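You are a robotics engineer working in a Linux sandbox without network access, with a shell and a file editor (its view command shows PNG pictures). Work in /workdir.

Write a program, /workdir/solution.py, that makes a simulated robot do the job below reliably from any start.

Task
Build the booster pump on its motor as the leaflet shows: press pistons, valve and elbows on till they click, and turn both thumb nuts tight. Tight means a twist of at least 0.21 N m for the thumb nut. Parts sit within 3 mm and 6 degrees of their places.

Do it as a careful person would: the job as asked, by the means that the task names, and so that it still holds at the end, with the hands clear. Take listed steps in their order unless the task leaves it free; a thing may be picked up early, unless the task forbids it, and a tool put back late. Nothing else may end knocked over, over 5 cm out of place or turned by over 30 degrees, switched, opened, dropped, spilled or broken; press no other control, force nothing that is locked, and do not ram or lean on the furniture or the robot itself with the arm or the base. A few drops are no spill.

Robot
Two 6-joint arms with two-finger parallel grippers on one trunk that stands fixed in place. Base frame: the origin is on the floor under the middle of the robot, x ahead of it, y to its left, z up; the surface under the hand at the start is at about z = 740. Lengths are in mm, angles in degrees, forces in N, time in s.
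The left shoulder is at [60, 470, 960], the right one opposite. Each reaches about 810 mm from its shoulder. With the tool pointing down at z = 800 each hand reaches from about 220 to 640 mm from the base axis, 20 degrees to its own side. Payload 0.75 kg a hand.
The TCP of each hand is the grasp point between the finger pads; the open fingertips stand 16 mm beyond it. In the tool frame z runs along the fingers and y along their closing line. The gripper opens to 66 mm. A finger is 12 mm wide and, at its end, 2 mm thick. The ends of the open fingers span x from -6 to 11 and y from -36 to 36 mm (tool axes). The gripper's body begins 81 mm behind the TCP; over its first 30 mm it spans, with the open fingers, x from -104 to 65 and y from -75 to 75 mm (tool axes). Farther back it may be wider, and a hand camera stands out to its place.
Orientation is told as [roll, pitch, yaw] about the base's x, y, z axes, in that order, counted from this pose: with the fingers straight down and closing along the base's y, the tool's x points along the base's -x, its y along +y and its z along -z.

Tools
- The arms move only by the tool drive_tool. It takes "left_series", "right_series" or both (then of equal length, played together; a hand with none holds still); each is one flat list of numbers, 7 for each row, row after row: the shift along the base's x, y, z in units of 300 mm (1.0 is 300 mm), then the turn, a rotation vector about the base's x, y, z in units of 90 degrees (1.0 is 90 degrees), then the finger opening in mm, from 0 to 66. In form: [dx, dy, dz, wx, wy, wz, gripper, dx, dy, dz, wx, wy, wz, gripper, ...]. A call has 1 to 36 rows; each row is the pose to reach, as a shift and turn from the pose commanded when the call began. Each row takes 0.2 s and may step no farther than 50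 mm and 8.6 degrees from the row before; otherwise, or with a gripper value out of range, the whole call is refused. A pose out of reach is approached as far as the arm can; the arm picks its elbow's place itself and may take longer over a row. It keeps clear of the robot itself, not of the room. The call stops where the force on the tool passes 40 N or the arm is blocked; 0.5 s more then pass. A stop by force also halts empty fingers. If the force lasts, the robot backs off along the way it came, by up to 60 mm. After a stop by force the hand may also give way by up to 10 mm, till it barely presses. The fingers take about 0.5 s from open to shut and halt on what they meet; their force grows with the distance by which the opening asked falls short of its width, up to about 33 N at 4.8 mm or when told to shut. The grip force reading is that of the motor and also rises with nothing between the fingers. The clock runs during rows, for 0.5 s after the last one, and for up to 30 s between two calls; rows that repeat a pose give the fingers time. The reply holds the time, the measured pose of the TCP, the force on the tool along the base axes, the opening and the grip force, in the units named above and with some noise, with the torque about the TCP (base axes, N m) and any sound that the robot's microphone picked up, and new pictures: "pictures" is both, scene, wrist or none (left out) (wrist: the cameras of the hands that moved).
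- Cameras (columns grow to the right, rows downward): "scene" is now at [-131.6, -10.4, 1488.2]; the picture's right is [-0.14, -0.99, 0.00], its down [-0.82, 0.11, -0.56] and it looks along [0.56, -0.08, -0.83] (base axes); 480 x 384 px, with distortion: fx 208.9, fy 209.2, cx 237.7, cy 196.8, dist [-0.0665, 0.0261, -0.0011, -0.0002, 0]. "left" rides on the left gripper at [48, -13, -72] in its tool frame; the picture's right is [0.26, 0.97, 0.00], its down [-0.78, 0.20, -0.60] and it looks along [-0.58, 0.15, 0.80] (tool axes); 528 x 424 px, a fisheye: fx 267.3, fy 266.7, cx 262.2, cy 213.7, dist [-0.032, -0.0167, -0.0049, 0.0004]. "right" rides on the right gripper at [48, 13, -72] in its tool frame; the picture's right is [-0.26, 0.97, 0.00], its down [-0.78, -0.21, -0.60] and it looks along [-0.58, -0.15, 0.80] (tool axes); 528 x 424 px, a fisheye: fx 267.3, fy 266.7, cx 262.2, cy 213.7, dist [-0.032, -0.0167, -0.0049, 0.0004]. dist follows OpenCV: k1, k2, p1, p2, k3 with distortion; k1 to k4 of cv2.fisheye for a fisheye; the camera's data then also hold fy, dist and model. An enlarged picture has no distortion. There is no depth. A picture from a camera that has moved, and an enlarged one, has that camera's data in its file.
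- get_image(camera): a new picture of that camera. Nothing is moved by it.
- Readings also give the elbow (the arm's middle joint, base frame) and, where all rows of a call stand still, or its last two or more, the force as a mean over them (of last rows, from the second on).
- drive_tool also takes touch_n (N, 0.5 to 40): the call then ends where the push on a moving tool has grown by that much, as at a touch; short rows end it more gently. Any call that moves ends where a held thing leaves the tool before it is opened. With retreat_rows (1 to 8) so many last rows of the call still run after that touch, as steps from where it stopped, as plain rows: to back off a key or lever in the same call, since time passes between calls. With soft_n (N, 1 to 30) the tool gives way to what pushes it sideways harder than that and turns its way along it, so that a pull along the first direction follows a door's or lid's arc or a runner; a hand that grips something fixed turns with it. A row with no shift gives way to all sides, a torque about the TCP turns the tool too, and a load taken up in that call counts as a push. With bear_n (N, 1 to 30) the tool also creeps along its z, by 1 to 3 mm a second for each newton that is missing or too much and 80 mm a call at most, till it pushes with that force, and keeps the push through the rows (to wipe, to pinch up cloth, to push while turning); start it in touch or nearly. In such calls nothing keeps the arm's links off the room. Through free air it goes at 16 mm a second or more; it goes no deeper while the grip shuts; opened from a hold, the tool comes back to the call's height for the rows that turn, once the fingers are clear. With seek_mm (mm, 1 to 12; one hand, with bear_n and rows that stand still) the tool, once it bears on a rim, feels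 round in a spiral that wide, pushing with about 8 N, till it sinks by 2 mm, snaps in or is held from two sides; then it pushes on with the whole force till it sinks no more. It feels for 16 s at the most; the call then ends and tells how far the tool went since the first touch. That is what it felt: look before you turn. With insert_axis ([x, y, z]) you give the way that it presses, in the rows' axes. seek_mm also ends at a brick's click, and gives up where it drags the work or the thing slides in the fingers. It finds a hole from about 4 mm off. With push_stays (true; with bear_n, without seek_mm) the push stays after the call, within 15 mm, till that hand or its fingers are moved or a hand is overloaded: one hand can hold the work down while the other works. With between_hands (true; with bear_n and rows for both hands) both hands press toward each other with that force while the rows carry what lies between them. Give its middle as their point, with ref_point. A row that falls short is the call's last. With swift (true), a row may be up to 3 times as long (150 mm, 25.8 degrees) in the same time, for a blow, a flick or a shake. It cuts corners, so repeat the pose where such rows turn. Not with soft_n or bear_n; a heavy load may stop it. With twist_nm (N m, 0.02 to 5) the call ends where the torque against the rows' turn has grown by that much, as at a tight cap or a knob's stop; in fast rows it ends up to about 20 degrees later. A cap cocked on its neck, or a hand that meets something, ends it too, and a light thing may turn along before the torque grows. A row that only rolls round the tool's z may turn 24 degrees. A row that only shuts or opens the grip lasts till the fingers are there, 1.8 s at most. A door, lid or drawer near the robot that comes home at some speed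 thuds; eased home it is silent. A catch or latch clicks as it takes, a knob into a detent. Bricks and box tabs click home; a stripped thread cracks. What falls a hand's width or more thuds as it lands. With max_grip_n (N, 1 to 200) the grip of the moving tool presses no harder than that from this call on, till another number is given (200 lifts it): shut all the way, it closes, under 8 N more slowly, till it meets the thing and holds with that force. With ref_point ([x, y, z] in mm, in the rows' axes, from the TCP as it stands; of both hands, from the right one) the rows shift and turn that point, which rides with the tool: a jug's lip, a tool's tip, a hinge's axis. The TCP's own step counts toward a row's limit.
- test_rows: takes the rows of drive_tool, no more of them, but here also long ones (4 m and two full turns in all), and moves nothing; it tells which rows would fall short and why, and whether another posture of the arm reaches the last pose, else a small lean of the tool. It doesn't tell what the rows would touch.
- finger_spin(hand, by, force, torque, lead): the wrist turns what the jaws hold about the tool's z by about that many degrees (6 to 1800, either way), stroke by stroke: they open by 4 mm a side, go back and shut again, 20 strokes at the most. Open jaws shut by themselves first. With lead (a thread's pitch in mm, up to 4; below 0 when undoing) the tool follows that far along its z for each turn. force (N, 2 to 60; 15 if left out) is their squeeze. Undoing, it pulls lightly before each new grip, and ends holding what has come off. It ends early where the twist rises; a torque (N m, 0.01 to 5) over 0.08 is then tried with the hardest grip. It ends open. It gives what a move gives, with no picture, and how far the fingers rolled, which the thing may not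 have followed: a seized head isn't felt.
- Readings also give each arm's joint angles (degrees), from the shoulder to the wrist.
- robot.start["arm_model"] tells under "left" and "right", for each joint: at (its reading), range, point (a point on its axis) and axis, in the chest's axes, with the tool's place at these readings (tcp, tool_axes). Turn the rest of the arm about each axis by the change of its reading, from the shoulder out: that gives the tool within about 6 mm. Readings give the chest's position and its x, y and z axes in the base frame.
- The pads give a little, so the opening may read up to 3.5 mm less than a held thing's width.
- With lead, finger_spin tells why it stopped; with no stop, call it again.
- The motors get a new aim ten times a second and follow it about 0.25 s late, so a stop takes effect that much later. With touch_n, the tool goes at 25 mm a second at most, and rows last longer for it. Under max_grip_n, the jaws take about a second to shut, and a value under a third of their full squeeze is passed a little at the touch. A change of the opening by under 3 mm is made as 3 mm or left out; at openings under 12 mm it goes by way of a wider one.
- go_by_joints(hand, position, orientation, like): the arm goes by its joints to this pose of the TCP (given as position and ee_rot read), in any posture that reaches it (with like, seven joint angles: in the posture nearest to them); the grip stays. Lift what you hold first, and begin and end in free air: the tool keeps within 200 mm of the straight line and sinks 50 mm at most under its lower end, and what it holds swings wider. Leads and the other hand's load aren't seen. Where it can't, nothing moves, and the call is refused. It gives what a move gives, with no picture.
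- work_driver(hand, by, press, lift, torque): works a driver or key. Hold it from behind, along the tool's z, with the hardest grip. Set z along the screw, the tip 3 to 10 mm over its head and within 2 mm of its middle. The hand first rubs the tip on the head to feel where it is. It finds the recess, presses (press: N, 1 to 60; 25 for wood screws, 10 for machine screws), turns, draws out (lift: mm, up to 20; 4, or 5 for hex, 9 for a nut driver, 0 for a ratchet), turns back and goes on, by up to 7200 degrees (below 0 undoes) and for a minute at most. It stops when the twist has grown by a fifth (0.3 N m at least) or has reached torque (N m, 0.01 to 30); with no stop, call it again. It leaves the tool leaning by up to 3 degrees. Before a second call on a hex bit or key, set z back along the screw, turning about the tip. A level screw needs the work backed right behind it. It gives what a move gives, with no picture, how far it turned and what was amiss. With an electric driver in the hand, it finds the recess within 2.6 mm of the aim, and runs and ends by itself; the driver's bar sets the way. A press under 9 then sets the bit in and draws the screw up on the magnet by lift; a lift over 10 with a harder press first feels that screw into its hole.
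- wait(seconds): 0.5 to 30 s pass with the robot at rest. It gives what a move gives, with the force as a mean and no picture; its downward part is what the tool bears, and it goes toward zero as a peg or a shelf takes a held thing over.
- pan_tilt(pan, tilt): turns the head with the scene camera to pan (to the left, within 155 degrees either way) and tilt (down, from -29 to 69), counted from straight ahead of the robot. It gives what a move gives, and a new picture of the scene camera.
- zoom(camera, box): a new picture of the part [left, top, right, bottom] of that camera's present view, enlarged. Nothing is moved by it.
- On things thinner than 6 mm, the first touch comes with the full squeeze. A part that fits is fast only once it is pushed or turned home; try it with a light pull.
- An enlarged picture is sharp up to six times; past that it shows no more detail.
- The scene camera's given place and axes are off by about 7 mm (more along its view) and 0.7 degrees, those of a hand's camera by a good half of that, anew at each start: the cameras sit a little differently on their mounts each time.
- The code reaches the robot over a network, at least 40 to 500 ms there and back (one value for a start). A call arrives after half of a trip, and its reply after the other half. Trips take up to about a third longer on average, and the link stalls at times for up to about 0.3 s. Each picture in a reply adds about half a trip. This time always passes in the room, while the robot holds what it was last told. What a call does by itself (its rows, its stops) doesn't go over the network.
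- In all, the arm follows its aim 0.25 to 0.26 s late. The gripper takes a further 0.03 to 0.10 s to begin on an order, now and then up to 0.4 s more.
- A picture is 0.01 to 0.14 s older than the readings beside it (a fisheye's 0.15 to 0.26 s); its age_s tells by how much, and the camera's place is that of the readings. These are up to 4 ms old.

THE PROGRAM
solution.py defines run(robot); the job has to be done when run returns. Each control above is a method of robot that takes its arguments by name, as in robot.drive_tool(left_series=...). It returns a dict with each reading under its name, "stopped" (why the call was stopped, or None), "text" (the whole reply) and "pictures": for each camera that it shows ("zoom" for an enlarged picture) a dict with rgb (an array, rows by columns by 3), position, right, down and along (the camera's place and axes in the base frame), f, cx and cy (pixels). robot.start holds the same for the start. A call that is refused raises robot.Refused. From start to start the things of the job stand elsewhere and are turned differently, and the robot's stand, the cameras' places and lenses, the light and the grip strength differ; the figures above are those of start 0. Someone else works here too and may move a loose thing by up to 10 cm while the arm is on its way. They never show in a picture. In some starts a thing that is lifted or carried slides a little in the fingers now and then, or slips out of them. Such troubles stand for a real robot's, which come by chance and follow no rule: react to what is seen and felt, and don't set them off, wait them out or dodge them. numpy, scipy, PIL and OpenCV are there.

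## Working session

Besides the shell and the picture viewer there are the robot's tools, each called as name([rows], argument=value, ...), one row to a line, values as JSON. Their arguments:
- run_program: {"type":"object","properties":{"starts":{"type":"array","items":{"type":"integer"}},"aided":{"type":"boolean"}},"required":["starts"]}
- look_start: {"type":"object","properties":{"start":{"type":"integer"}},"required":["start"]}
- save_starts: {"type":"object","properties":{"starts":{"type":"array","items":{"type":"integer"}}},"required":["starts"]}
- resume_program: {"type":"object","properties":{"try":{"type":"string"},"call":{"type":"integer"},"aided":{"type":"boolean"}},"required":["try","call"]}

Start 0 reads:
clock: 0.0
left_position: [324.0, 140.0, 1028.3]
left_ee_rot: [0.7, 0.6, -0.1]
left_ft_force: [0.2, 1.2, 0.3]
left_torque: [-0.01, -0.01, -0.02]
left_opening: 66.1
left_grasp_force: 0.0
left_joint angles: [51.3, 13.2, 0.0, 78.8, 0.0, 89.0, 51.1]
left_elbow: [139.0, 370.8, 1239.1]
right_position: [308.5, -172.4, 1104.1]
right_ee_rot: [-0.7, 0.4, 0.2]
right_ft_force: [0.1, 0.4, 0.4]
right_torque: [-0.03, -0.03, -0.02]
right_opening: 66.1
right_grasp_force: 0.0
right_joint angles: [50.2, 6.9, 0.0, 72.9, -0.1, 101.0, 49.9]
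right_elbow: [121.1, -396.9, 1251.1]
chest position: [-0.0, 0.1, 959.9]
chest axes: [[1.0, 0.0004, 0.0], [-0.0004, 1.0, 0.0], [0.0, 0.0, 1.0]]
head pan, tilt: [-7.9, 55.6]
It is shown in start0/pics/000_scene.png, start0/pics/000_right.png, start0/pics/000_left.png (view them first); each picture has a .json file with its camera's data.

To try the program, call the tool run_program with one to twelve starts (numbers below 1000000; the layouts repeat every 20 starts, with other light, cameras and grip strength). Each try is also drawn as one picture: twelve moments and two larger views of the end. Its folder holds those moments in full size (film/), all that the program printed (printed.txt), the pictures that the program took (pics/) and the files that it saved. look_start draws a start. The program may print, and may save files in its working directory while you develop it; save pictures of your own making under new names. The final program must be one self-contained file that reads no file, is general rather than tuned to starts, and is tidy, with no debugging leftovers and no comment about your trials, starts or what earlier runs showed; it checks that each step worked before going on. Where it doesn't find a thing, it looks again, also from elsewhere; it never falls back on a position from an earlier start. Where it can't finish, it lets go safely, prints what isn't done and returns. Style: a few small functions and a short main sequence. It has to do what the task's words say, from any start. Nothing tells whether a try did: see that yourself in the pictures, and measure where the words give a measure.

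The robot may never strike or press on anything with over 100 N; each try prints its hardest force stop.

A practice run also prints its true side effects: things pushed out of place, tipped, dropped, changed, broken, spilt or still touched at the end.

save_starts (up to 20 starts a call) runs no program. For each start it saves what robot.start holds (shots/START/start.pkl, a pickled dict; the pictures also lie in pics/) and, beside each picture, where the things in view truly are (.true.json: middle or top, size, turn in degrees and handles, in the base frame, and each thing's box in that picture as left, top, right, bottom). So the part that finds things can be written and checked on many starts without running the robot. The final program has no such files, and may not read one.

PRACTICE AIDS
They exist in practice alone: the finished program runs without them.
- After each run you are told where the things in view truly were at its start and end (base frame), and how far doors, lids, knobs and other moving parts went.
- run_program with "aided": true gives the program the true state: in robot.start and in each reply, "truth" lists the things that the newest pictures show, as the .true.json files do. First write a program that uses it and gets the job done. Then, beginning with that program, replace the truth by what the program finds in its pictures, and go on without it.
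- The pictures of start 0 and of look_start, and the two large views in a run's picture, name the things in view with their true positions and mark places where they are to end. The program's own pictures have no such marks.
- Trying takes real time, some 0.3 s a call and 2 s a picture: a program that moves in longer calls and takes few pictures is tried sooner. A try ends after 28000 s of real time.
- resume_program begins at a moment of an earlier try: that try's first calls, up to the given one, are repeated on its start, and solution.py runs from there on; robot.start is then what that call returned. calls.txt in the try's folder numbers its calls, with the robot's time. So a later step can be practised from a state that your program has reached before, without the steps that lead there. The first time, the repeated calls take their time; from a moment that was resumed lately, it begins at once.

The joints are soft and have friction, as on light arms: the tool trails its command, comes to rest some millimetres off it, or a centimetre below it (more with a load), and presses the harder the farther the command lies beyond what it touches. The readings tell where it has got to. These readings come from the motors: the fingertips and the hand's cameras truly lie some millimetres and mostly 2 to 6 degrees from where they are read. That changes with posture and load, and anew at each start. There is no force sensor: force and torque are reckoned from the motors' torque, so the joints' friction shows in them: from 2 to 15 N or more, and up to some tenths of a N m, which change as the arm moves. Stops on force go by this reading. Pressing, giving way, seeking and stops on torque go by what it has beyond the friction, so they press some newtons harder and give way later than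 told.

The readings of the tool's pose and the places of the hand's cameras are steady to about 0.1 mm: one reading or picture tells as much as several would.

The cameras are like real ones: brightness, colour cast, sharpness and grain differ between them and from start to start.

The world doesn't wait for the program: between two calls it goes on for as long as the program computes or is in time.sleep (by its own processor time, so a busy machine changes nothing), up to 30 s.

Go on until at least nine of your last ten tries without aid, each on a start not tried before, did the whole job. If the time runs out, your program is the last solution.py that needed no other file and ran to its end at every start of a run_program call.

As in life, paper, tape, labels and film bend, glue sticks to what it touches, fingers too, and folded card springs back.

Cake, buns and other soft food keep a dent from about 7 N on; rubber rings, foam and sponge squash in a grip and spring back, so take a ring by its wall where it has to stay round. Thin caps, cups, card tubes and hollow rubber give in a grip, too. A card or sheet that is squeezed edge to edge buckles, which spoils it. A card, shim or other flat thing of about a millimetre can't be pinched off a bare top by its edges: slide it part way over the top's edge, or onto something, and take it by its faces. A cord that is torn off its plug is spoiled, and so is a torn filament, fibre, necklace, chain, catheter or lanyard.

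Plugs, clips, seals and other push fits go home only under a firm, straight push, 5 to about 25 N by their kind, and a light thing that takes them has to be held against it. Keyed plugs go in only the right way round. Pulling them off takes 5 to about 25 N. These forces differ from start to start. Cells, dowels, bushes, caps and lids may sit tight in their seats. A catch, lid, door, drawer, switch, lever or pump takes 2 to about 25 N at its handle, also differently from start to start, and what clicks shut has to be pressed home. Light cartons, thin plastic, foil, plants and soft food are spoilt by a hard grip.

```bash
cd /workdir; ls -laR . | head -50; cat start0/pics/*.json; nproc; free -g; python3 -V
```

```text
.:
total 16
drwxr-xr-x  4 agent agent 4096 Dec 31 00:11 .
drwxr-xr-x 22 root  root  4096 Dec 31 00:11 ..
drwxr-xr-x  2 agent agent 4096 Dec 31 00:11 pics
drwxr-xr-x  3 agent agent 4096 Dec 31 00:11 start0

./pics:
total 8
drwxr-xr-x 2 agent agent 4096 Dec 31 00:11 .
drwxr-xr-x 4 agent agent 4096 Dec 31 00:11 ..

./start0:
total 12
drwxr-xr-x 3 agent agent 4096 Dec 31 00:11 .
drwxr-xr-x 4 agent agent 4096 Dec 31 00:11 ..
drwxr-xr-x 2 agent agent 4096 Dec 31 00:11 pics

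./start0/pics:
total 836
drwxr-xr-x 2 agent agent   4096 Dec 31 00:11 .
drwxr-xr-x 3 agent agent   4096 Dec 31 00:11 ..
-rw-r--r-- 1 agent agent    273 Jan  1  1970 000_left.json
-rw-r--r-- 1 agent agent 324824 Jan  1  1970 000_left.png
-rw-r--r-- 1 agent agent    275 Jan  1  1970 000_right.json
-rw-r--r-- 1 agent agent 275122 Jan  1  1970 000_right.png
-rw-r--r-- 1 agent agent    276 Jan  1  1970 000_scene.json
-rw-r--r-- 1 agent agent 226359 Jan  1  1970 000_scene.png
{"position": [277.2, 125.9, 1102.1], "right": [-0.2535, 0.9672, 0.0161], "down": [0.7829, 0.1955, 0.5906], "along": [0.5682, 0.1623, -0.8068], "f": 267.3, "cx": 262.2, "cy": 213.7, "fy": 266.7, "dist": [-0.032, -0.0167, -0.0049, 0.0004], "model": "fisheye", "age_s": 0.209}{"position": [260.9, -159.3, 1176.8], "right": [0.252, 0.9677, -0.0131], "down": [0.7816, -0.1955, 0.5924], "along": [0.5707, -0.1595, -0.8056], "f": 267.3, "cx": 262.2, "cy": 213.7, "fy": 266.7, "dist": [-0.032, -0.0167, -0.0049, 0.0004], "model": "fisheye", "age_s": 0.223}{"position": [-131.6, -10.4, 1488.2], "right": [-0.1362, -0.9907, 0.0], "down": [-0.8174, 0.1124, -0.565], "along": [0.5597, -0.077, -0.8251], "f": 208.9, "cx": 237.7, "cy": 196.8, "fy": 209.2, "dist": [-0.0665, 0.0261, -0.0011, -0.0002, 0], "model": "radial", "age_s": 0.045}2
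               total        used        free      shared  buff/cache   available
Mem:               3           0           3           0           0           3
Swap:              0           0           0
Python 3.13.15
```

View /workdir/start0/pics/000_scene.png

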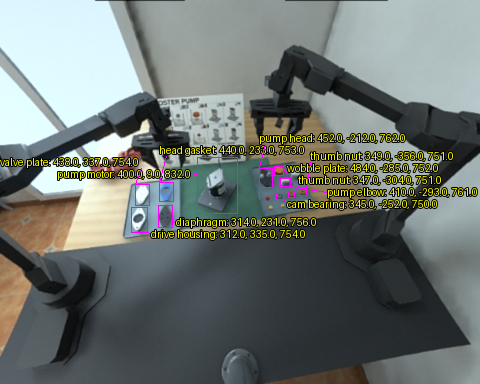

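View /workdir/start0/pics/000_right.png

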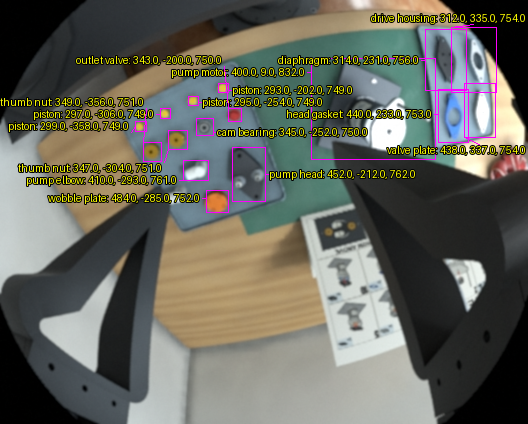

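View /workdir/start0/pics/000_left.png

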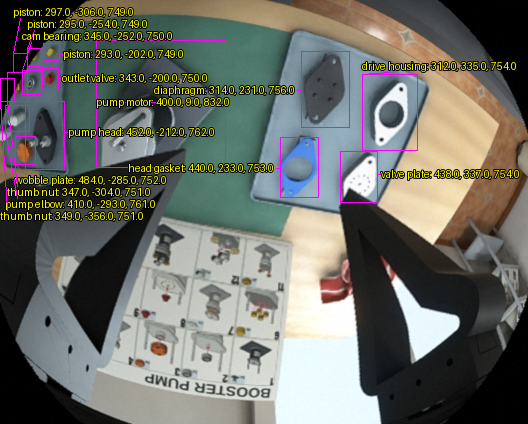

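save_starts(starts=[0,1,2,3,4,5,6,7,8,9,10,11,12,13,14,15,16,17,18,19])

```text
shots/0: start.pkl, pics/000_scene.true.json, pics/000_right.true.json, pics/000_left.true.json
shots/1: start.pkl, pics/000_scene.true.json, pics/000_right.true.json, pics/000_left.true.json
shots/2: start.pkl, pics/000_scene.true.json, pics/000_right.true.json, pics/000_left.true.json
shots/3: start.pkl, pics/000_scene.true.json, pics/000_right.true.json, pics/000_left.true.json
shots/4: start.pkl, pics/000_scene.true.json, pics/000_right.true.json, pics/000_left.true.json
shots/5: start.pkl, pics/000_scene.true.json, pics/000_right.true.json, pics/000_left.true.json
shots/6: start.pkl, pics/000_scene.true.json, pics/000_right.true.json, pics/000_left.true.json
shots/7: start.pkl, pics/000_scene.true.json, pics/000_right.true.json, pics/000_left.true.json
shots/8: start.pkl, pics/000_scene.true.json, pics/000_right.true.json, pics/000_left.true.json
shots/9: start.pkl, pics/000_scene.true.json, pics/000_right.true.json, pics/000_left.true.json
shots/10: start.pkl, pics/000_scene.true.json, pics/000_right.true.json, pics/000_left.true.json
shots/11: start.pkl, pics/000_scene.true.json, pics/000_right.true.json, pics/000_left.true.json
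shots/12: start.pkl, pics/000_scene.true.json, pics/000_right.true.json, pics/000_left.true.json
shots/13: start.pkl, pics/000_scene.true.json, pics/000_right.true.json, pics/000_left.true.json
shots/14: start.pkl, pics/000_scene.true.json, pics/000_right.true.json, pics/000_left.true.json
shots/15: start.pkl, pics/000_scene.true.json, pics/000_right.true.json, pics/000_left.true.json
shots/16: start.pkl, pics/000_scene.true.json, pics/000_right.true.json, pics/000_left.true.json
shots/17: start.pkl, pics/000_scene.true.json, pics/000_right.true.json, pics/000_left.true.json
shots/18: start.pkl, pics/000_scene.true.json, pics/000_right.true.json, pics/000_left.true.json
shots/19: start.pkl, pics/000_scene.true.json, pics/000_right.true.json, pics/000_left.true.json
```

```bash
cd /workdir; ls -R shots | head -30; cat shots/0/pics/*scene*.true.json; python3 -c "
import pickle
d=pickle.load(open('shots/0/start.pkl','rb'))
for k,v in d.items():
    if k!='pictures': print(k,':',v)
for k,v in d['pictures'].items(): print(k,{a:(b if a!='rgb' else b.shape) for a,b in v.items()})
"; pip list 2>/dev/null
```

```text
shots:
0
1
10
11
12
13
14
15
16
17
18
19
2
3
4
5
6
7
8
9

shots/0:
pics
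start.pkl

shots/0/pics:
000_left.json
000_left.png
000_left.true.json
{"time_s": 0.0, "things": [{"name": "pump motor", "centre": [400.0, 9.0, 832.0], "size": [160.0, 120.0, 185.0], "yaw": -31.0, "tilt": 0, "foot_top_z": [740.0, 925.0], "box": [197, 157, 237, 213]}, {"name": "cam bearing", "centre": [345.0, -252.0, 750.0], "size": [24.0, 24.0, 12.0], "yaw": 2.0, "tilt": 0, "foot_top_z": [744.0, 756.0], "box": [276, 193, 283, 199]}, {"name": "wobble plate", "centre": [484.0, -285.0, 752.0], "size": [41.0, 41.0, 16.0], "yaw": 2.0, "tilt": 0, "foot_top_z": [744.0, 760.0], "box": [274, 166, 283, 175]}, {"name": "drive housing", "centre": [312.0, 335.0, 754.0], "size": [104.0, 56.0, 20.0], "yaw": 1.0, "tilt": 0, "foot_top_z": [744.0, 764.0], "box": [131, 207, 147, 232]}, {"name": "diaphragm", "centre": [314.0, 231.0, 756.0], "size": [104.0, 56.0, 9.0], "yaw": 1.0, "tilt": 0, "foot_top_z": [752.0, 761.0], "box": [158, 205, 172, 227]}, {"name": "valve plate", "centre": [438.0, 337.0, 754.0], "size": [104.0, 56.0, 20.0], "yaw": 1.0, "tilt": 0, "foot_top_z": [744.0, 764.0], "box": [135, 184, 149, 205]}, {"name": "head gasket", "centre": [440.0, 233.0, 753.0], "size": [104.0, 56.0, 2.0], "yaw": 1.0, "tilt": 0, "foot_top_z": [752.0, 754.0], "box": [159, 182, 173, 201]}, {"name": "pump head", "centre": [452.0, -212.0, 762.0], "size": [104.0, 56.0, 37.0], "yaw": 2.0, "tilt": 0, "foot_top_z": [744.0, 781.0], "box": [259, 168, 272, 187]}, {"name": "piston", "centre": [293.0, -202.0, 749.0], "size": [14.0, 14.0, 10.0], "yaw": -88.0, "tilt": 0, "foot_top_z": [744.0, 754.0]}, {"name": "piston", "centre": [295.0, -254.0, 749.0], "size": [14.0, 14.0, 10.0], "yaw": -88.0, "tilt": 0, "foot_top_z": [744.0, 754.0]}, {"name": "piston", "centre": [297.0, -306.0, 749.0], "size": [14.0, 14.0, 10.0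], "yaw": -88.0, "tilt": 0, "foot_top_z": [744.0, 754.0]}, {"name": "piston", "centre": [299.0, -358.0, 749.0], "size": [14.0, 14.0, 10.0], "yaw": -88.0, "tilt": 0, "foot_top_z": [744.0, 754.0]}, {"name": "outlet valve", "centre": [343.0, -200.0, 750.0], "size": [22.0, 22.0, 12.0], "yaw": -88.0, "tilt": 0, "foot_top_z": [744.0, 755.0]}, {"name": "thumb nut", "centre": [347.0, -304.0, 751.0], "size": [29.0, 29.0, 14.0], "yaw": 92.0, "tilt": 0, "foot_top_z": [744.0, 758.0], "box": [288, 191, 294, 197]}, {"name": "pump elbow", "centre": [410.0, -293.0, 761.0], "size": [38.0, 20.0, 34.0], "yaw": -88.0, "tilt": 0, "foot_top_z": [744.0, 778.0], "box": [280, 178, 290, 186]}, {"name": "thumb nut", "centre": [349.0, -356.0, 751.0], "size": [29.0, 29.0, 14.0], "yaw": 92.0, "tilt": 0, "foot_top_z": [744.0, 758.0], "box": [299, 189, 306, 195]}]}stopped : None
text : clock: 0.0
left_position: [324.0, 140.0, 1028.3]
left_ee_rot: [0.7, 0.6, -0.1]
left_ft_force: [0.2, 1.2, 0.3]
left_torque: [-0.01, -0.01, -0.02]
left_opening: 66.1
left_grasp_force: 0.0
left_joint angles: [51.3, 13.2, 0.0, 78.8, 0.0, 89.0, 51.1]
left_elbow: [139.0, 370.8, 1239.1]
right_position: [308.5, -172.4, 1104.1]
right_ee_rot: [-0.7, 0.4, 0.2]
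right_ft_force: [0.1, 0.4, 0.4]
right_torque: [-0.03, -0.03, -0.02]
right_opening: 66.1
right_grasp_force: 0.0
right_joint angles: [50.2, 6.9, 0.0, 72.9, -0.1, 101.0, 49.9]
right_elbow: [121.1, -396.9, 1251.1]
chest position: [-0.0, 0.1, 959.9]
chest axes: [[1.0, 0.0004, 0.0], [-0.0004, 1.0, 0.0], [0.0, 0.0, 1.0]]
head pan, tilt: [-7.9, 55.6]
clock : 0.0
left_position : [324.0, 140.0, 1028.3]
left_ee_rot : [0.7, 0.6, -0.1]
left_ft_force : [0.2, 1.2, 0.3]
left_torque : [-0.01, -0.01, -0.02]
left_opening : 66.1
left_grasp_force : 0.0
left_joint angles : [51.3, 13.2, 0.0, 78.8, 0.0, 89.0, 51.1]
left_elbow : [139.0, 370.8, 1239.1]
right_position : [308.5, -172.4, 1104.1]
right_ee_rot : [-0.7, 0.4, 0.2]
right_ft_force : [0.1, 0.4, 0.4]
right_torque : [-0.03, -0.03, -0.02]
right_opening : 66.1
right_grasp_force : 0.0
right_joint angles : [50.2, 6.9, 0.0, 72.9, -0.1, 101.0, 49.9]
right_elbow : [121.1, -396.9, 1251.1]
chest position : [-0.0, 0.1, 959.9]
chest axes : [[1.0, 0.0004, 0.0], [-0.0004, 1.0, 0.0], [0.0, 0.0, 1.0]]
head pan, tilt : [-7.9, 55.6]
arm_model : {'left': {'at': [51.33, 13.18, 0.01, 78.85, 0.03, 88.96, 51.14], 'range': [[-175.0, 175.0], [-104.0, 70.0], [0.0, 0.0], [2.0, 178.0], [-175.0, 175.0], [-105.0, 126.0], [-175.0, 175.0]], 'point': [[60.0, 470.0, -48.0], [60.0, 470.0, 0.0], [60.0, 470.0, 0.0], [139.0, 371.3, 278.5], [263.8, 215.3, 271.5], [326.3, 137.3, 267.9], [325.1, 138.6, 163.2]], 'axis': [[0.0, 0.0, -1.0], [0.7808, 0.6248, 0.0], [0.0, 0.0, 0.0], [0.7808, 0.6248, 0.0], [-0.6244, 0.7803, 0.0353], [0.7808, 0.6248, -0.0005], [0.0111, -0.0131, 0.9999]], 'slides': [False, False, False, False, False, False, False], 'tcp': [324.1, 139.9, 68.2], 'tool_axes': [[-0.9999, 0.0025, 0.0103], [0.0026, 0.9999, 0.013], [-0.0103, 0.0131, -0.9999]]}, 'right': {'at': [50.19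, 6.9, 0.01, 72.9, -0.09, 101.03, 49.9], 'range': [[-175.0, 175.0], [-104.0, 70.0], [0.0, 0.0], [2.0, 178.0], [-175.0, 175.0], [-105.0, 126.0], [-175.0, 175.0]], 'point': [[60.0, -470.0, -48.1], [60.0, -470.0, 0.0], [60.0, -470.0, 0.0], [120.9, -396.9, 290.7], [247.0, -245.7, 326.1], [310.0, -170.1, 343.8], [309.1, -171.4, 239.1]], 'axis': [[0.0, 0.0, 1.0], [-0.7682, 0.6403, 0.0], [0.0, 0.0, 0.0], [-0.7682, 0.6403, 0.0], [0.6301, 0.756, 0.1771], [-0.768, 0.6405, -0.0015], [-0.008, -0.012, -0.9999]], 'slides': [False, False, False, False, False, False, False], 'tcp': [308.4, -172.5, 144.1], 'tool_axes': [[-1.0, -0.0038, 0.0073], [-0.0039, 0.9999, -0.012], [-0.0072, -0.012, -0.9999]]}}
scene {'position': array([-131.6,  -10.4, 1488.2]), 'right': array([-0.1362, -0.9907,  0.    ]), 'down': array([-0.8174,  0.1124, -0.565 ]), 'along': array([ 0.5597, -0.077 , -0.8251]), 'f': 208.9, 'cx': 237.7, 'cy': 196.8, 'fy': 209.2, 'dist': array([-0.0665,  0.0261, -0.0011, -0.0002,  0.    ]), 'model': 'radial', 'age_s': 0.045, 'rgb': (384, 480, 3)}
right {'position': array([ 260.9, -159.3, 1176.8]), 'right': array([ 0.252 ,  0.9677, -0.0131]), 'down': array([ 0.7816, -0.1955,  0.5924]), 'along': array([ 0.5707, -0.1595, -0.8056]), 'f': 267.3, 'cx': 262.2, 'cy': 213.7, 'fy': 266.7, 'dist': array([-0.032 , -0.0167, -0.0049,  0.0004]), 'model': 'fisheye', 'age_s': 0.223, 'rgb': (424, 528, 3)}
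left {'position': array([ 277.2,  125.9, 1102.1]), 'right': array([-0.2535,  0.9672,  0.0161]), 'down': array([0.7829, 0.1955, 0.5906]), 'along': array([ 0.5682,  0.1623, -0.8068]), 'f': 267.3, 'cx': 262.2, 'cy': 213.7, 'fy': 266.7, 'dist': array([-0.032 , -0.0167, -0.0049,  0.0004]), 'model': 'fisheye', 'age_s': 0.209, 'rgb': (424, 528, 3)}
```

```bash
cd /workdir; python3 -c "
import json,glob
from PIL import Image
for s in range(20):
    T={}
    seen=set()
    L=[]
    for c in ['scene','left','right']:
        for t in json.load(open(f'shots/{s}/pics/000_{c}.true.json'))['things']:
            k=(t['name'],tuple(t['centre']))
            if k not in seen: seen.add(k); L.append(t)
    print(s,' | '.join(f\"{t['name'].replace('pump ','')} {t['centre'][0]:.0f},{t['centre'][1]:.0f},{t['centre'][2]:.0f} y{t['yaw']:.0f}\" for t in L))
im=Image.new('RGB',(480*4,384*5))
for s in range(20): im.paste(Image.open(f'shots/{s}/pics/000_scene.png'),(s%4*480,s//4*384))
im.save('/tmp/all.png')
"; python3 -c "import cv2,scipy,numpy;print(cv2.__version__,scipy.__version__,numpy.__version__)"; python3 -c "import matplotlib" ; which gcc
```

```text
0 motor 400,9,832 y-31 | cam bearing 345,-252,750 y2 | wobble plate 484,-285,752 y2 | drive housing 312,335,754 y1 | diaphragm 314,231,756 y1 | valve plate 438,337,754 y1 | head gasket 440,233,753 y1 | head 452,-212,762 y2 | piston 293,-202,749 y-88 | piston 295,-254,749 y-88 | piston 297,-306,749 y-88 | piston 299,-358,749 y-88 | outlet valve 343,-200,750 y-88 | thumb nut 347,-304,751 y92 | elbow 410,-293,761 y-88 | thumb nut 349,-356,751 y92
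1 motor 419,19,832 y150 | cam bearing 360,-257,750 y-4 | wobble plate 496,-304,752 y-4 | drive housing 342,333,754 y-10 | diaphragm 323,230,756 y-10 | valve plate 466,310,754 y-10 | head gasket 447,208,753 y-10 | head 470,-228,762 y-4 | piston 314,-202,749 y-94 | piston 310,-254,749 y-94 | piston 307,-306,749 y-94 | piston 304,-358,749 y-94 | outlet valve 364,-205,750 y-94 | thumb nut 357,-309,751 y86 | elbow 420,-304,761 y-94 | thumb nut 354,-361,751 y86
2 motor 441,-65,832 y-1 | cam bearing 465,-358,750 y7 | wobble plate 606,-379,752 y7 | drive housing 420,235,754 y-1 | diaphragm 419,131,756 y-1 | valve plate 546,234,754 y-1 | head gasket 545,130,753 y-1 | head 567,-309,762 y7 | piston 409,-312,749 y-83 | piston 415,-364,749 y-83 | piston 421,-416,749 y-83 | piston 428,-467,749 y-83 | outlet valve 458,-306,750 y-83 | thumb nut 471,-409,751 y97 | elbow 532,-393,761 y-83 | thumb nut 477,-461,751 y97
3 motor 452,34,832 y-12 | cam bearing 411,-268,750 y-4 | wobble plate 546,-315,752 y-4 | drive housing 371,331,754 y1 | diaphragm 373,227,756 y1 | valve plate 497,334,754 y1 | head gasket 499,230,753 y1 | head 521,-240,762 y-4 | piston 364,-213,749 y-94 | piston 361,-265,749 y-94 | piston 357,-317,749 y-94 | piston 354,-369,749 y-94 | outlet valve 414,-216,750 y-94 | thumb nut 407,-320,751 y86 | elbow 471,-315,761 y-94 | thumb nut 404,-372,751 y86
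4 motor 478,-48,832 y93 | cam bearing 459,-257,750 y0 | wobble plate 597,-295,752 y0 | drive housing 429,317,754 y1 | diaphragm 430,213,756 y1 | valve plate 555,319,754 y1 | head gasket 556,215,753 y1 | head 567,-221,762 y0 | piston 409,-205,749 y-90 | piston 409,-257,749 y-90 | piston 409,-309,749 y-90 | piston 409,-361,749 y-90 | outlet valve 459,-205,750 y-90 | thumb nut 459,-309,751 y90 | elbow 522,-300,761 y-90 | thumb nut 459,-361,751 y90
5 motor 525,-2,832 y80 | cam bearing 469,-264,750 y-3 | wobble plate 605,-309,752 y-3 | drive housing 441,342,754 y-1 | diaphragm 439,238,756 y-1 | valve plate 567,340,754 y-1 | head gasket 565,236,753 y-1 | head 578,-234,762 y-3 | piston 421,-209,749 y-93 | piston 419,-261,749 y-93 | piston 416,-313,749 y-93 | piston 413,-365,749 y-93 | outlet valve 471,-212,750 y-93 | thumb nut 466,-316,751 y87 | elbow 529,-310,761 y-93 | thumb nut 463,-368,751 y87
6 motor 512,-41,832 y-44 | cam bearing 493,-260,750 y1 | wobble plate 632,-296,752 y1 | drive housing 479,332,754 y2 | diaphragm 483,228,756 y2 | valve plate 605,337,754 y2 | head gasket 609,233,753 y2 | head 601,-223,762 y1 | piston 443,-209,749 y-89 | piston 443,-261,749 y-89 | piston 444,-313,749 y-89 | piston 445,-365,749 y-89 | outlet valve 493,-208,750 y-89 | thumb nut 494,-312,751 y91 | elbow 557,-302,761 y-89 | thumb nut 495,-364,751 y91
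7 motor 475,16,832 y-105 | cam bearing 401,-263,750 y1 | wobble plate 540,-298,752 y1 | drive housing 362,319,754 y5 | diaphragm 370,215,756 y5 | valve plate 488,329,754 y5 | head gasket 496,225,753 y5 | head 509,-225,762 y1 | piston 350,-212,749 y-89 | piston 351,-264,749 y-89 | piston 352,-316,749 y-89 | piston 353,-368,749 y-89 | outlet valve 400,-211,750 y-89 | thumb nut 402,-315,751 y91 | elbow 465,-305,761 y-89 | thumb nut 403,-367,751 y91
8 motor 391,-68,832 y163 | cam bearing 347,-314,750 y0 | wobble plate 485,-352,752 y0 | drive housing 312,269,754 y-1 | diaphragm 311,165,756 y-1 | valve plate 438,267,754 y-1 | head gasket 437,163,753 y-1 | head 455,-278,762 y0 | piston 297,-262,749 y-90 | piston 297,-314,749 y-90 | piston 297,-366,749 y-90 | piston 297,-418,749 y-90 | outlet valve 347,-262,750 y-90 | thumb nut 347,-366,751 y90 | elbow 410,-357,761 y-90 | thumb nut 347,-418,751 y90
9 motor 430,-26,832 y-134 | cam bearing 355,-259,750 y-3 | wobble plate 490,-306,752 y-3 | drive housing 310,321,754 y6 | diaphragm 322,218,756 y6 | valve plate 435,335,754 y6 | head gasket 447,232,753 y6 | head 465,-230,762 y-3 | piston 308,-204,749 y-93 | piston 305,-256,749 y-93 | piston 302,-308,749 y-93 | piston 299,-360,749 y-93 | outlet valve 358,-207,750 y-93 | thumb nut 352,-311,751 y87 | elbow 415,-306,761 y-93 | thumb nut 349,-363,751 y87
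10 motor 440,-27,832 y-160 | cam bearing 360,-313,750 y4 | wobble plate 500,-342,752 y4 | drive housing 337,293,754 y-6 | diaphragm 325,190,756 y-6 | valve plate 462,279,754 y-6 | head gasket 450,176,753 y-6 | head 466,-270,762 y4 | piston 307,-264,749 y-86 | piston 310,-316,749 y-86 | piston 314,-368,749 y-86 | piston 317,-420,749 y-86 | outlet valve 357,-261,750 y-86 | thumb nut 364,-364,751 y94 | elbow 426,-351,761 y-86 | thumb nut 367,-416,751 y94
11 motor 355,-28,832 y18 | cam bearing 368,-266,750 y-1 | wobble plate 505,-305,752 y-1 | drive housing 341,339,754 y-11 | diaphragm 321,237,756 y-11 | valve plate 465,315,754 y-11 | head gasket 445,213,753 y-11 | head 476,-231,762 y-1 | piston 318,-213,749 y-91 | piston 318,-265,749 y-91 | piston 317,-317,749 y-91 | piston 317,-369,749 y-91 | outlet valve 368,-214,750 y-91 | thumb nut 367,-318,751 y89 | elbow 430,-310,761 y-91 | thumb nut 367,-370,751 y89
12 motor 519,-68,832 y20 | cam bearing 467,-259,750 y-2 | wobble plate 603,-303,752 y-2 | drive housing 434,341,754 y-2 | diaphragm 430,237,756 y-2 | valve plate 560,336,754 y-2 | head gasket 556,232,753 y-2 | head 577,-228,762 y-2 | piston 419,-205,749 y-92 | piston 417,-257,749 y-92 | piston 415,-309,749 y-92 | piston 413,-361,749 y-92 | outlet valve 469,-207,750 y-92 | thumb nut 465,-311,751 y88 | elbow 528,-305,761 y-92 | thumb nut 463,-363,751 y88
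13 motor 448,-82,832 y-14 | cam bearing 459,-359,750 y1 | wobble plate 598,-395,752 y1 | drive housing 426,222,754 y7 | diaphragm 438,119,756 y7 | valve plate 551,237,754 y7 | head gasket 563,134,753 y7 | head 567,-322,762 y1 | piston 409,-307,749 y-89 | piston 409,-359,749 y-89 | piston 410,-411,749 y-89 | piston 411,-463,749 y-89 | outlet valve 459,-307,750 y-89 | thumb nut 460,-411,751 y91 | elbow 523,-401,761 y-89 | thumb nut 461,-463,751 y91
14 motor 430,5,832 y-51 | cam bearing 351,-263,750 y6 | wobble plate 492,-287,752 y6 | drive housing 333,318,754 y5 | diaphragm 342,215,756 y5 | valve plate 459,329,754 y5 | head gasket 467,225,753 y5 | head 454,-216,762 y6 | piston 296,-216,749 y-84 | piston 301,-268,749 y-84 | piston 306,-319,749 y-84 | piston 311,-371,749 y-84 | outlet valve 345,-211,750 y-84 | thumb nut 356,-314,751 y96 | elbow 417,-299,761 y-84 | thumb nut 361,-366,751 y96
15 motor 541,-32,832 y-151 | cam bearing 511,-303,750 y4 | wobble plate 652,-332,752 y4 | drive housing 489,296,754 y-6 | diaphragm 477,193,756 y-6 | valve plate 614,282,754 y-6 | head gasket 602,179,753 y-6 | head 617,-260,762 y4 | piston 458,-255,749 y-86 | piston 461,-307,749 y-86 | piston 465,-358,749 y-86 | piston 468,-410,749 y-86 | outlet valve 508,-251,750 y-86 | thumb nut 515,-355,751 y94 | elbow 577,-342,761 y-86 | thumb nut 518,-407,751 y94
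16 motor 510,-30,832 y91 | cam bearing 409,-318,750 y-2 | wobble plate 545,-360,752 y-2 | drive housing 375,284,754 y0 | diaphragm 375,180,756 y0 | valve plate 501,283,754 y0 | head gasket 501,179,753 y0 | head 518,-285,762 y-2 | piston 360,-264,749 y-92 | piston 359,-316,749 y-92 | piston 357,-368,749 y-92 | piston 356,-420,749 y-92 | outlet valve 410,-266,750 y-92 | thumb nut 407,-370,751 y88 | elbow 470,-363,761 y-92 | thumb nut 406,-422,751 y88
17 motor 532,-151,832 y92 | cam bearing 459,-363,750 y3 | wobble plate 598,-393,752 y3 | drive housing 411,210,754 y12 | diaphragm 434,109,756 y12 | valve plate 534,237,754 y12 | head gasket 557,136,753 y12 | head 565,-321,762 y3 | piston 406,-314,749 y-87 | piston 409,-366,749 y-87 | piston 411,-418,749 y-87 | piston 414,-469,749 y-87 | outlet valve 456,-311,750 y-87 | thumb nut 461,-415,751 y93 | elbow 524,-402,761 y-87 | thumb nut 464,-467,751 y93
18 motor 424,-68,832 y4 | cam bearing 347,-314,750 y0 | wobble plate 485,-352,752 y0 | drive housing 347,273,754 y-5 | diaphragm 338,170,756 y-5 | valve plate 472,263,754 y-5 | head gasket 464,159,753 y-5 | head 455,-278,762 y0 | piston 297,-262,749 y-90 | piston 297,-314,749 y-90 | piston 297,-366,749 y-90 | piston 297,-418,749 y-90 | outlet valve 347,-262,750 y-90 | thumb nut 347,-366,751 y90 | elbow 410,-357,761 y-90 | thumb nut 347,-418,751 y90
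19 motor 526,-143,832 y-76 | cam bearing 461,-352,750 y3 | wobble plate 601,-382,752 y3 | drive housing 403,223,754 y3 | diaphragm 409,119,756 y3 | valve plate 529,229,754 y3 | head gasket 535,125,753 y3 | head 567,-310,762 y3 | piston 409,-302,749 y-87 | piston 411,-354,749 y-87 | piston 414,-406,749 y-87 | piston 417,-458,749 y-87 | outlet valve 459,-300,750 y-87 | thumb nut 464,-403,751 y93 | elbow 527,-391,761 y-87 | thumb nut 467,-455,751 y93
4.12.0 1.16.1 2.3.5Traceback (most recent call last):
  File "<string>", line 1, in <module>
    import matplotlib
ModuleNotFoundError: No module named 'matplotlib'
which: no gcc in (/usr/local/sbin:/usr/local/bin:/usr/sbin:/usr/bin:/sbin:/bin)
```

View /tmp/all.png

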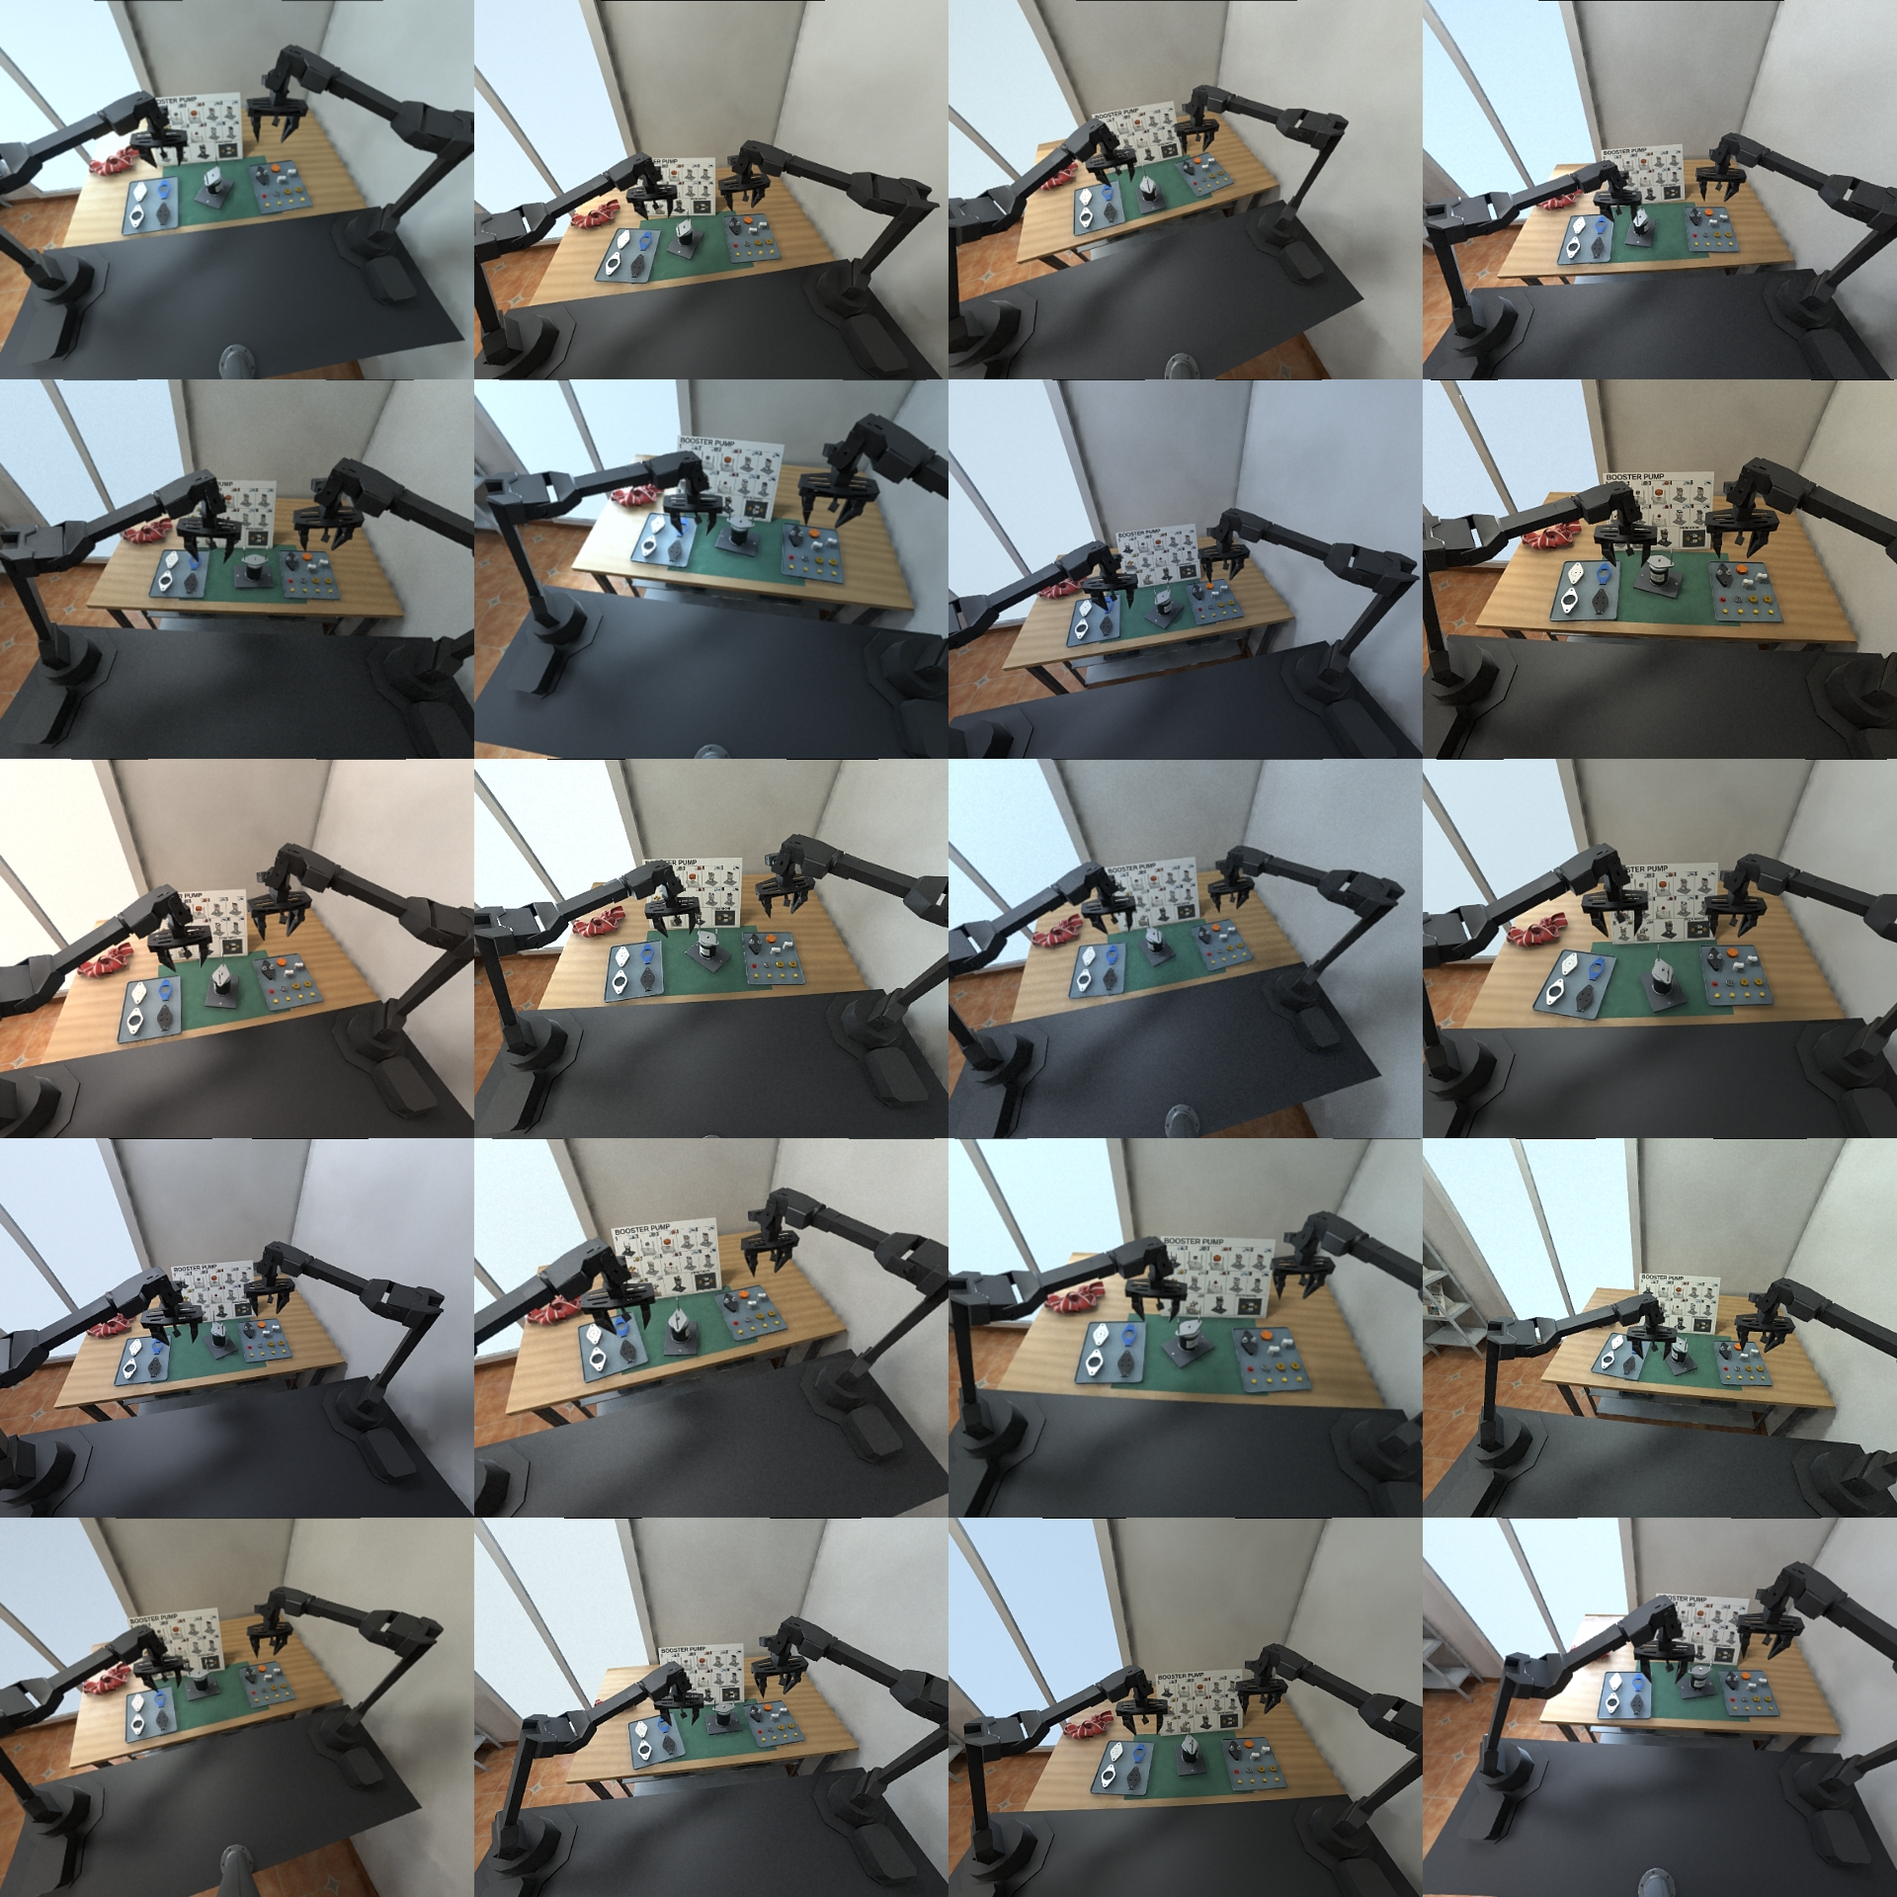

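```bash
mkdir -p /workdir/dev; cd /workdir; cat > solution.py <<'EOF'
import numpy as np, cv2, pickle
from scipy.spatial.transform import Rotation as Rot
from PIL import Image
R0=np.diag([-1.,1,-1])
def rot(rpy): return Rot.from_euler('xyz',rpy,degrees=True).as_matrix()@R0
class Arm:
    def __init__(s,robot,side):
        s.r=robot;s.side=side;s.last=robot.start
        s.p=np.array(robot.start[side+'_position']);s.R=rot(robot.start[side+'_ee_rot']);s.g=66
    def go(s,p,R=None,g=None,**kw):
        p=np.array(p,float);R=s.R if R is None else R;g=s.g if g is None else g
        d=p-s.p;w=Rot.from_matrix(R@s.R.T).as_rotvec(degrees=True)
        n=int(max(2,np.ceil(np.linalg.norm(d)/30),np.ceil(np.linalg.norm(w)/8)))
        rows=[]
        for i in range(1,n+1): rows+=list(d*i/n/300)+list(w*i/n/90)+[g]
        rows+=rows[-7:]
        o=s.r.drive_tool(**{s.side+'_series':[float(x) for x in rows]},**kw)
        s.p=p;s.R=R;s.g=g;s.last=o
        print(s.side,'cmd',p,'got',o[s.side+'_position'],o[s.side+'_ee_rot'],o[s.side+'_ft_force'],o['stopped'])
        return o
def run(robot):
    L=Arm(robot,'left');R=Arm(robot,'right')
    o=L.go([330,330,1000],rot([0,0,0]))
    print(o['text'])
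    R.go([330,-300,1000],rot([0,0,0]))
    o=robot.zoom(camera='scene',box=[145,85,255,173]);print(o['text'])
    o=robot.zoom(camera='scene',box=[150,90,205,134])
    o=robot.zoom(camera='scene',box=[195,90,250,134])
    o=robot.zoom(camera='scene',box=[150,125,205,169])
    o=robot.zoom(camera='scene',box=[195,125,250,169])
    o=robot.zoom(camera='scene',box=[180,150,260,214])
    o=robot.zoom(camera='scene',box=[245,155,325,219])
    o=robot.zoom(camera='scene',box=[115,175,195,239])
    L.go([520,80,1000],rot([0,-20,0]),pictures='wrist')
    L.go([560,80,960],rot([0,-30,0]),pictures='wrist')
EOF
```

```text
(no output)
```

run_program(starts=[0], aided=true)

```text
start 0: the program ran to its end; ended at 14 s after 12 calls; force stops 0; side effects: none; picture: runs/002_start0/film.png
truly, at the start (base frame, mm): pump motor middle [400.0, 9.0, 832.0], turned -31.0 degrees; cam bearing middle [345.0, -252.0, 750.0], turned 2.0 degrees; wobble plate middle [484.0, -285.0, 752.0], turned 2.0 degrees; drive housing middle [312.0, 335.0, 754.0], turned 1.0 degrees; diaphragm middle [314.0, 231.0, 756.0], turned 1.0 degrees; valve plate middle [438.0, 337.0, 754.0], turned 1.0 degrees; head gasket middle [440.0, 233.0, 753.0], turned 1.0 degrees; pump head middle [452.0, -212.0, 762.0], turned 2.0 degrees; piston middle [293.0, -202.0, 749.0], turned -88.0 degrees; piston middle [295.0, -254.0, 749.0], turned -88.0 degrees; piston middle [297.0, -306.0, 749.0], turned -88.0 degrees; piston middle [299.0, -358.0, 749.0], turned -88.0 degrees; outlet valve middle [343.0, -200.0, 750.0], turned -88.0 degrees; thumb nut middle [347.0, -304.0, 751.0], turned 92.0 degrees; pump elbow middle [410.0, -293.0, 761.0], turned -88.0 degrees; thumb nut middle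 [349.0, -356.0, 751.0], turned 92.0 degrees
truly, at the end (base frame, mm): pump motor middle [400.0, 9.0, 832.0], turned -31.0 degrees; cam bearing middle [345.0, -252.0, 750.0], turned 2.0 degrees; wobble plate middle [484.0, -285.0, 752.0], turned 2.0 degrees; drive housing middle [312.0, 335.0, 754.0], turned 1.0 degrees; diaphragm middle [314.0, 231.0, 756.0], turned 1.0 degrees; valve plate middle [438.0, 337.0, 754.0], turned 1.0 degrees; head gasket middle [440.0, 233.0, 753.0], turned 1.0 degrees; pump head middle [452.0, -212.0, 762.0], turned 2.0 degrees; piston middle [293.0, -202.0, 749.0], turned -88.0 degrees; piston middle [295.0, -254.0, 749.0], turned -88.0 degrees; piston middle [297.0, -306.0, 749.0], turned -88.0 degrees; piston middle [299.0, -358.0, 749.0], turned -88.0 degrees; outlet valve middle [343.0, -200.0, 750.0], turned -88.0 degrees; thumb nut middle [347.0, -304.0, 751.0], turned 92.0 degrees; pump elbow middle [410.0, -293.0, 761.0], turned -88.0 degrees; thumb nut middle [349.0, -356.0, 751.0], turned 92.0 degrees
left cmd [ 330.  330. 1000.] got [330.4, 330.3, 1002.4] [0.0, 0.4, -0.2] [3.1, -1.5, 0.5] None
clock: 2.3
left_position: [330.4, 330.3, 1002.4]
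left_ee_rot: [0.0, 0.4, -0.2]
left_ft_force: [3.1, -1.5, 0.5]
left_torque: [0.07, 0.04, 0.01]
left_opening: 66.1
left_grasp_force: 0.1
left_joint angles: [27.1, -8.9, 0.0, 111.0, 0.3, 78.3, 26.8]
left_elbow: [70.9, 464.1, 1266.0]
right_position: [308.5, -172.4, 1104.0]
right_ee_rot: [-0.7, 0.4, 0.2]
right_ft_force: [-0.9, 0.2, 0.5]
right_torque: [-0.05, 0.02, -0.04]
right_opening: 66.1
right_grasp_force: 0.1
right_joint angles: [50.2, 6.9, 0.0, 72.9, -0.1, 101.0, 49.9]
right_elbow: [121.1, -396.9, 1251.1]
left joints allow a turn about the tool's z of: [200.0, -140.0]
chest position: [-0.0, 0.1, 959.9]
chest axes: [[1.0, 0.0, 0.0], [0.0, 1.0, 0.0], [0.0, 0.0, 1.0]]
head pan, tilt: [-7.9, 55.6]
right cmd [ 330. -300. 1000.] got [330.8, -299.6, 999.6] [0.0, 0.8, 0.0] [3.3, 1.9, 1.8] None
4.23 times; it has an f, cx and cy of its own
left cmd [ 520.   80. 1000.] got [518.5, 79.2, 996.0] [0.2, -19.5, -0.3] [-3.6, 3.0, -0.6] None
left cmd [560.  80. 960.] got [557.3, 78.0, 943.5] [0.9, -28.9, -1.0] [6.7, -6.3, 0.6] None
```

```bash
cd /workdir; ls -R runs/002_start0; cat runs/002_start0/calls.txt; cat runs/002_start0/pics/00[3]*.json
```

```text
runs/002_start0:
calls.txt
film
film.png
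pics
printed.txt
solution.py

runs/002_start0/film:
00_0s.png
01_0s.png
02_5s.png
03_5s.png
04_5s.png
05_5s.png
06_12s.png
07_12s.png
08_12s.png
09_12s.png
10_14s.png
11_14s.png

runs/002_start0/pics:
000_left.json
000_left.png
000_right.json
000_right.png
000_scene.json
000_scene.png
003_zoom.json
003_zoom.png
004_zoom.json
004_zoom.png
006_zoom.json
006_zoom.png
007_zoom.json
007_zoom.png
008_zoom.json
008_zoom.png
009_zoom.json
009_zoom.png
010_zoom.json
010_zoom.png
011_zoom.json
011_zoom.png
012_left.json
012_left.png
014_left.json
014_left.png
1 2.3 s drive_tool
2 4.6 s drive_tool
3 5.0 s zoom
4 5.5 s zoom
5 6.0 s zoom
6 6.5 s zoom
7 7.1 s zoom
8 7.7 s zoom
9 8.2 s zoom
10 8.7 s zoom
11 12.2 s drive_tool
12 13.8 s drive_tool
{"position": [-131.6, -10.4, 1488.2], "right": [-0.1366, -0.9906, 0.0], "down": [-0.8173, 0.1127, -0.565], "along": [0.5597, -0.0772, -0.8251], "f": 884.6, "cx": 404.0, "cy": 484.8, "age_s": 0.049}
```

```bash
cd /workdir; cat > dev/mont.py <<'EOF'
import sys
from PIL import Image
# usage: mont.py out cols scale files...
out,cols,sc=sys.argv[1],int(sys.argv[2]),float(sys.argv[3])
ims=[Image.open(f).convert('RGB') for f in sys.argv[4:]]
ims=[i.resize((int(i.width*sc),int(i.height*sc)),Image.LANCZOS) for i in ims]
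w=max(i.width for i in ims);h=max(i.height for i in ims)
M=Image.new('RGB',(w*cols,h*((len(ims)+cols-1)//cols)))
from PIL import ImageDraw
for k,i in enumerate(ims):
    ImageDraw.Draw(i).text((3,3),sys.argv[4+k].split('/')[-1],fill=(255,255,0))
    M.paste(i,(k%cols*w,k//cols*h))
M.save(out)
EOF
P=runs/002_start0/pics; python3 dev/mont.py /tmp/a.png 2 2 $P/004_zoom.png $P/006_zoom.png $P/007_zoom.png $P/008_zoom.png;  python3 dev/mont.py /tmp/b.png 3 1.3 $P/003_zoom.png $P/009_zoom.png $P/010_zoom.png $P/011_zoom.png $P/012_left.png $P/014_left.png
```

```text
(no output)
```

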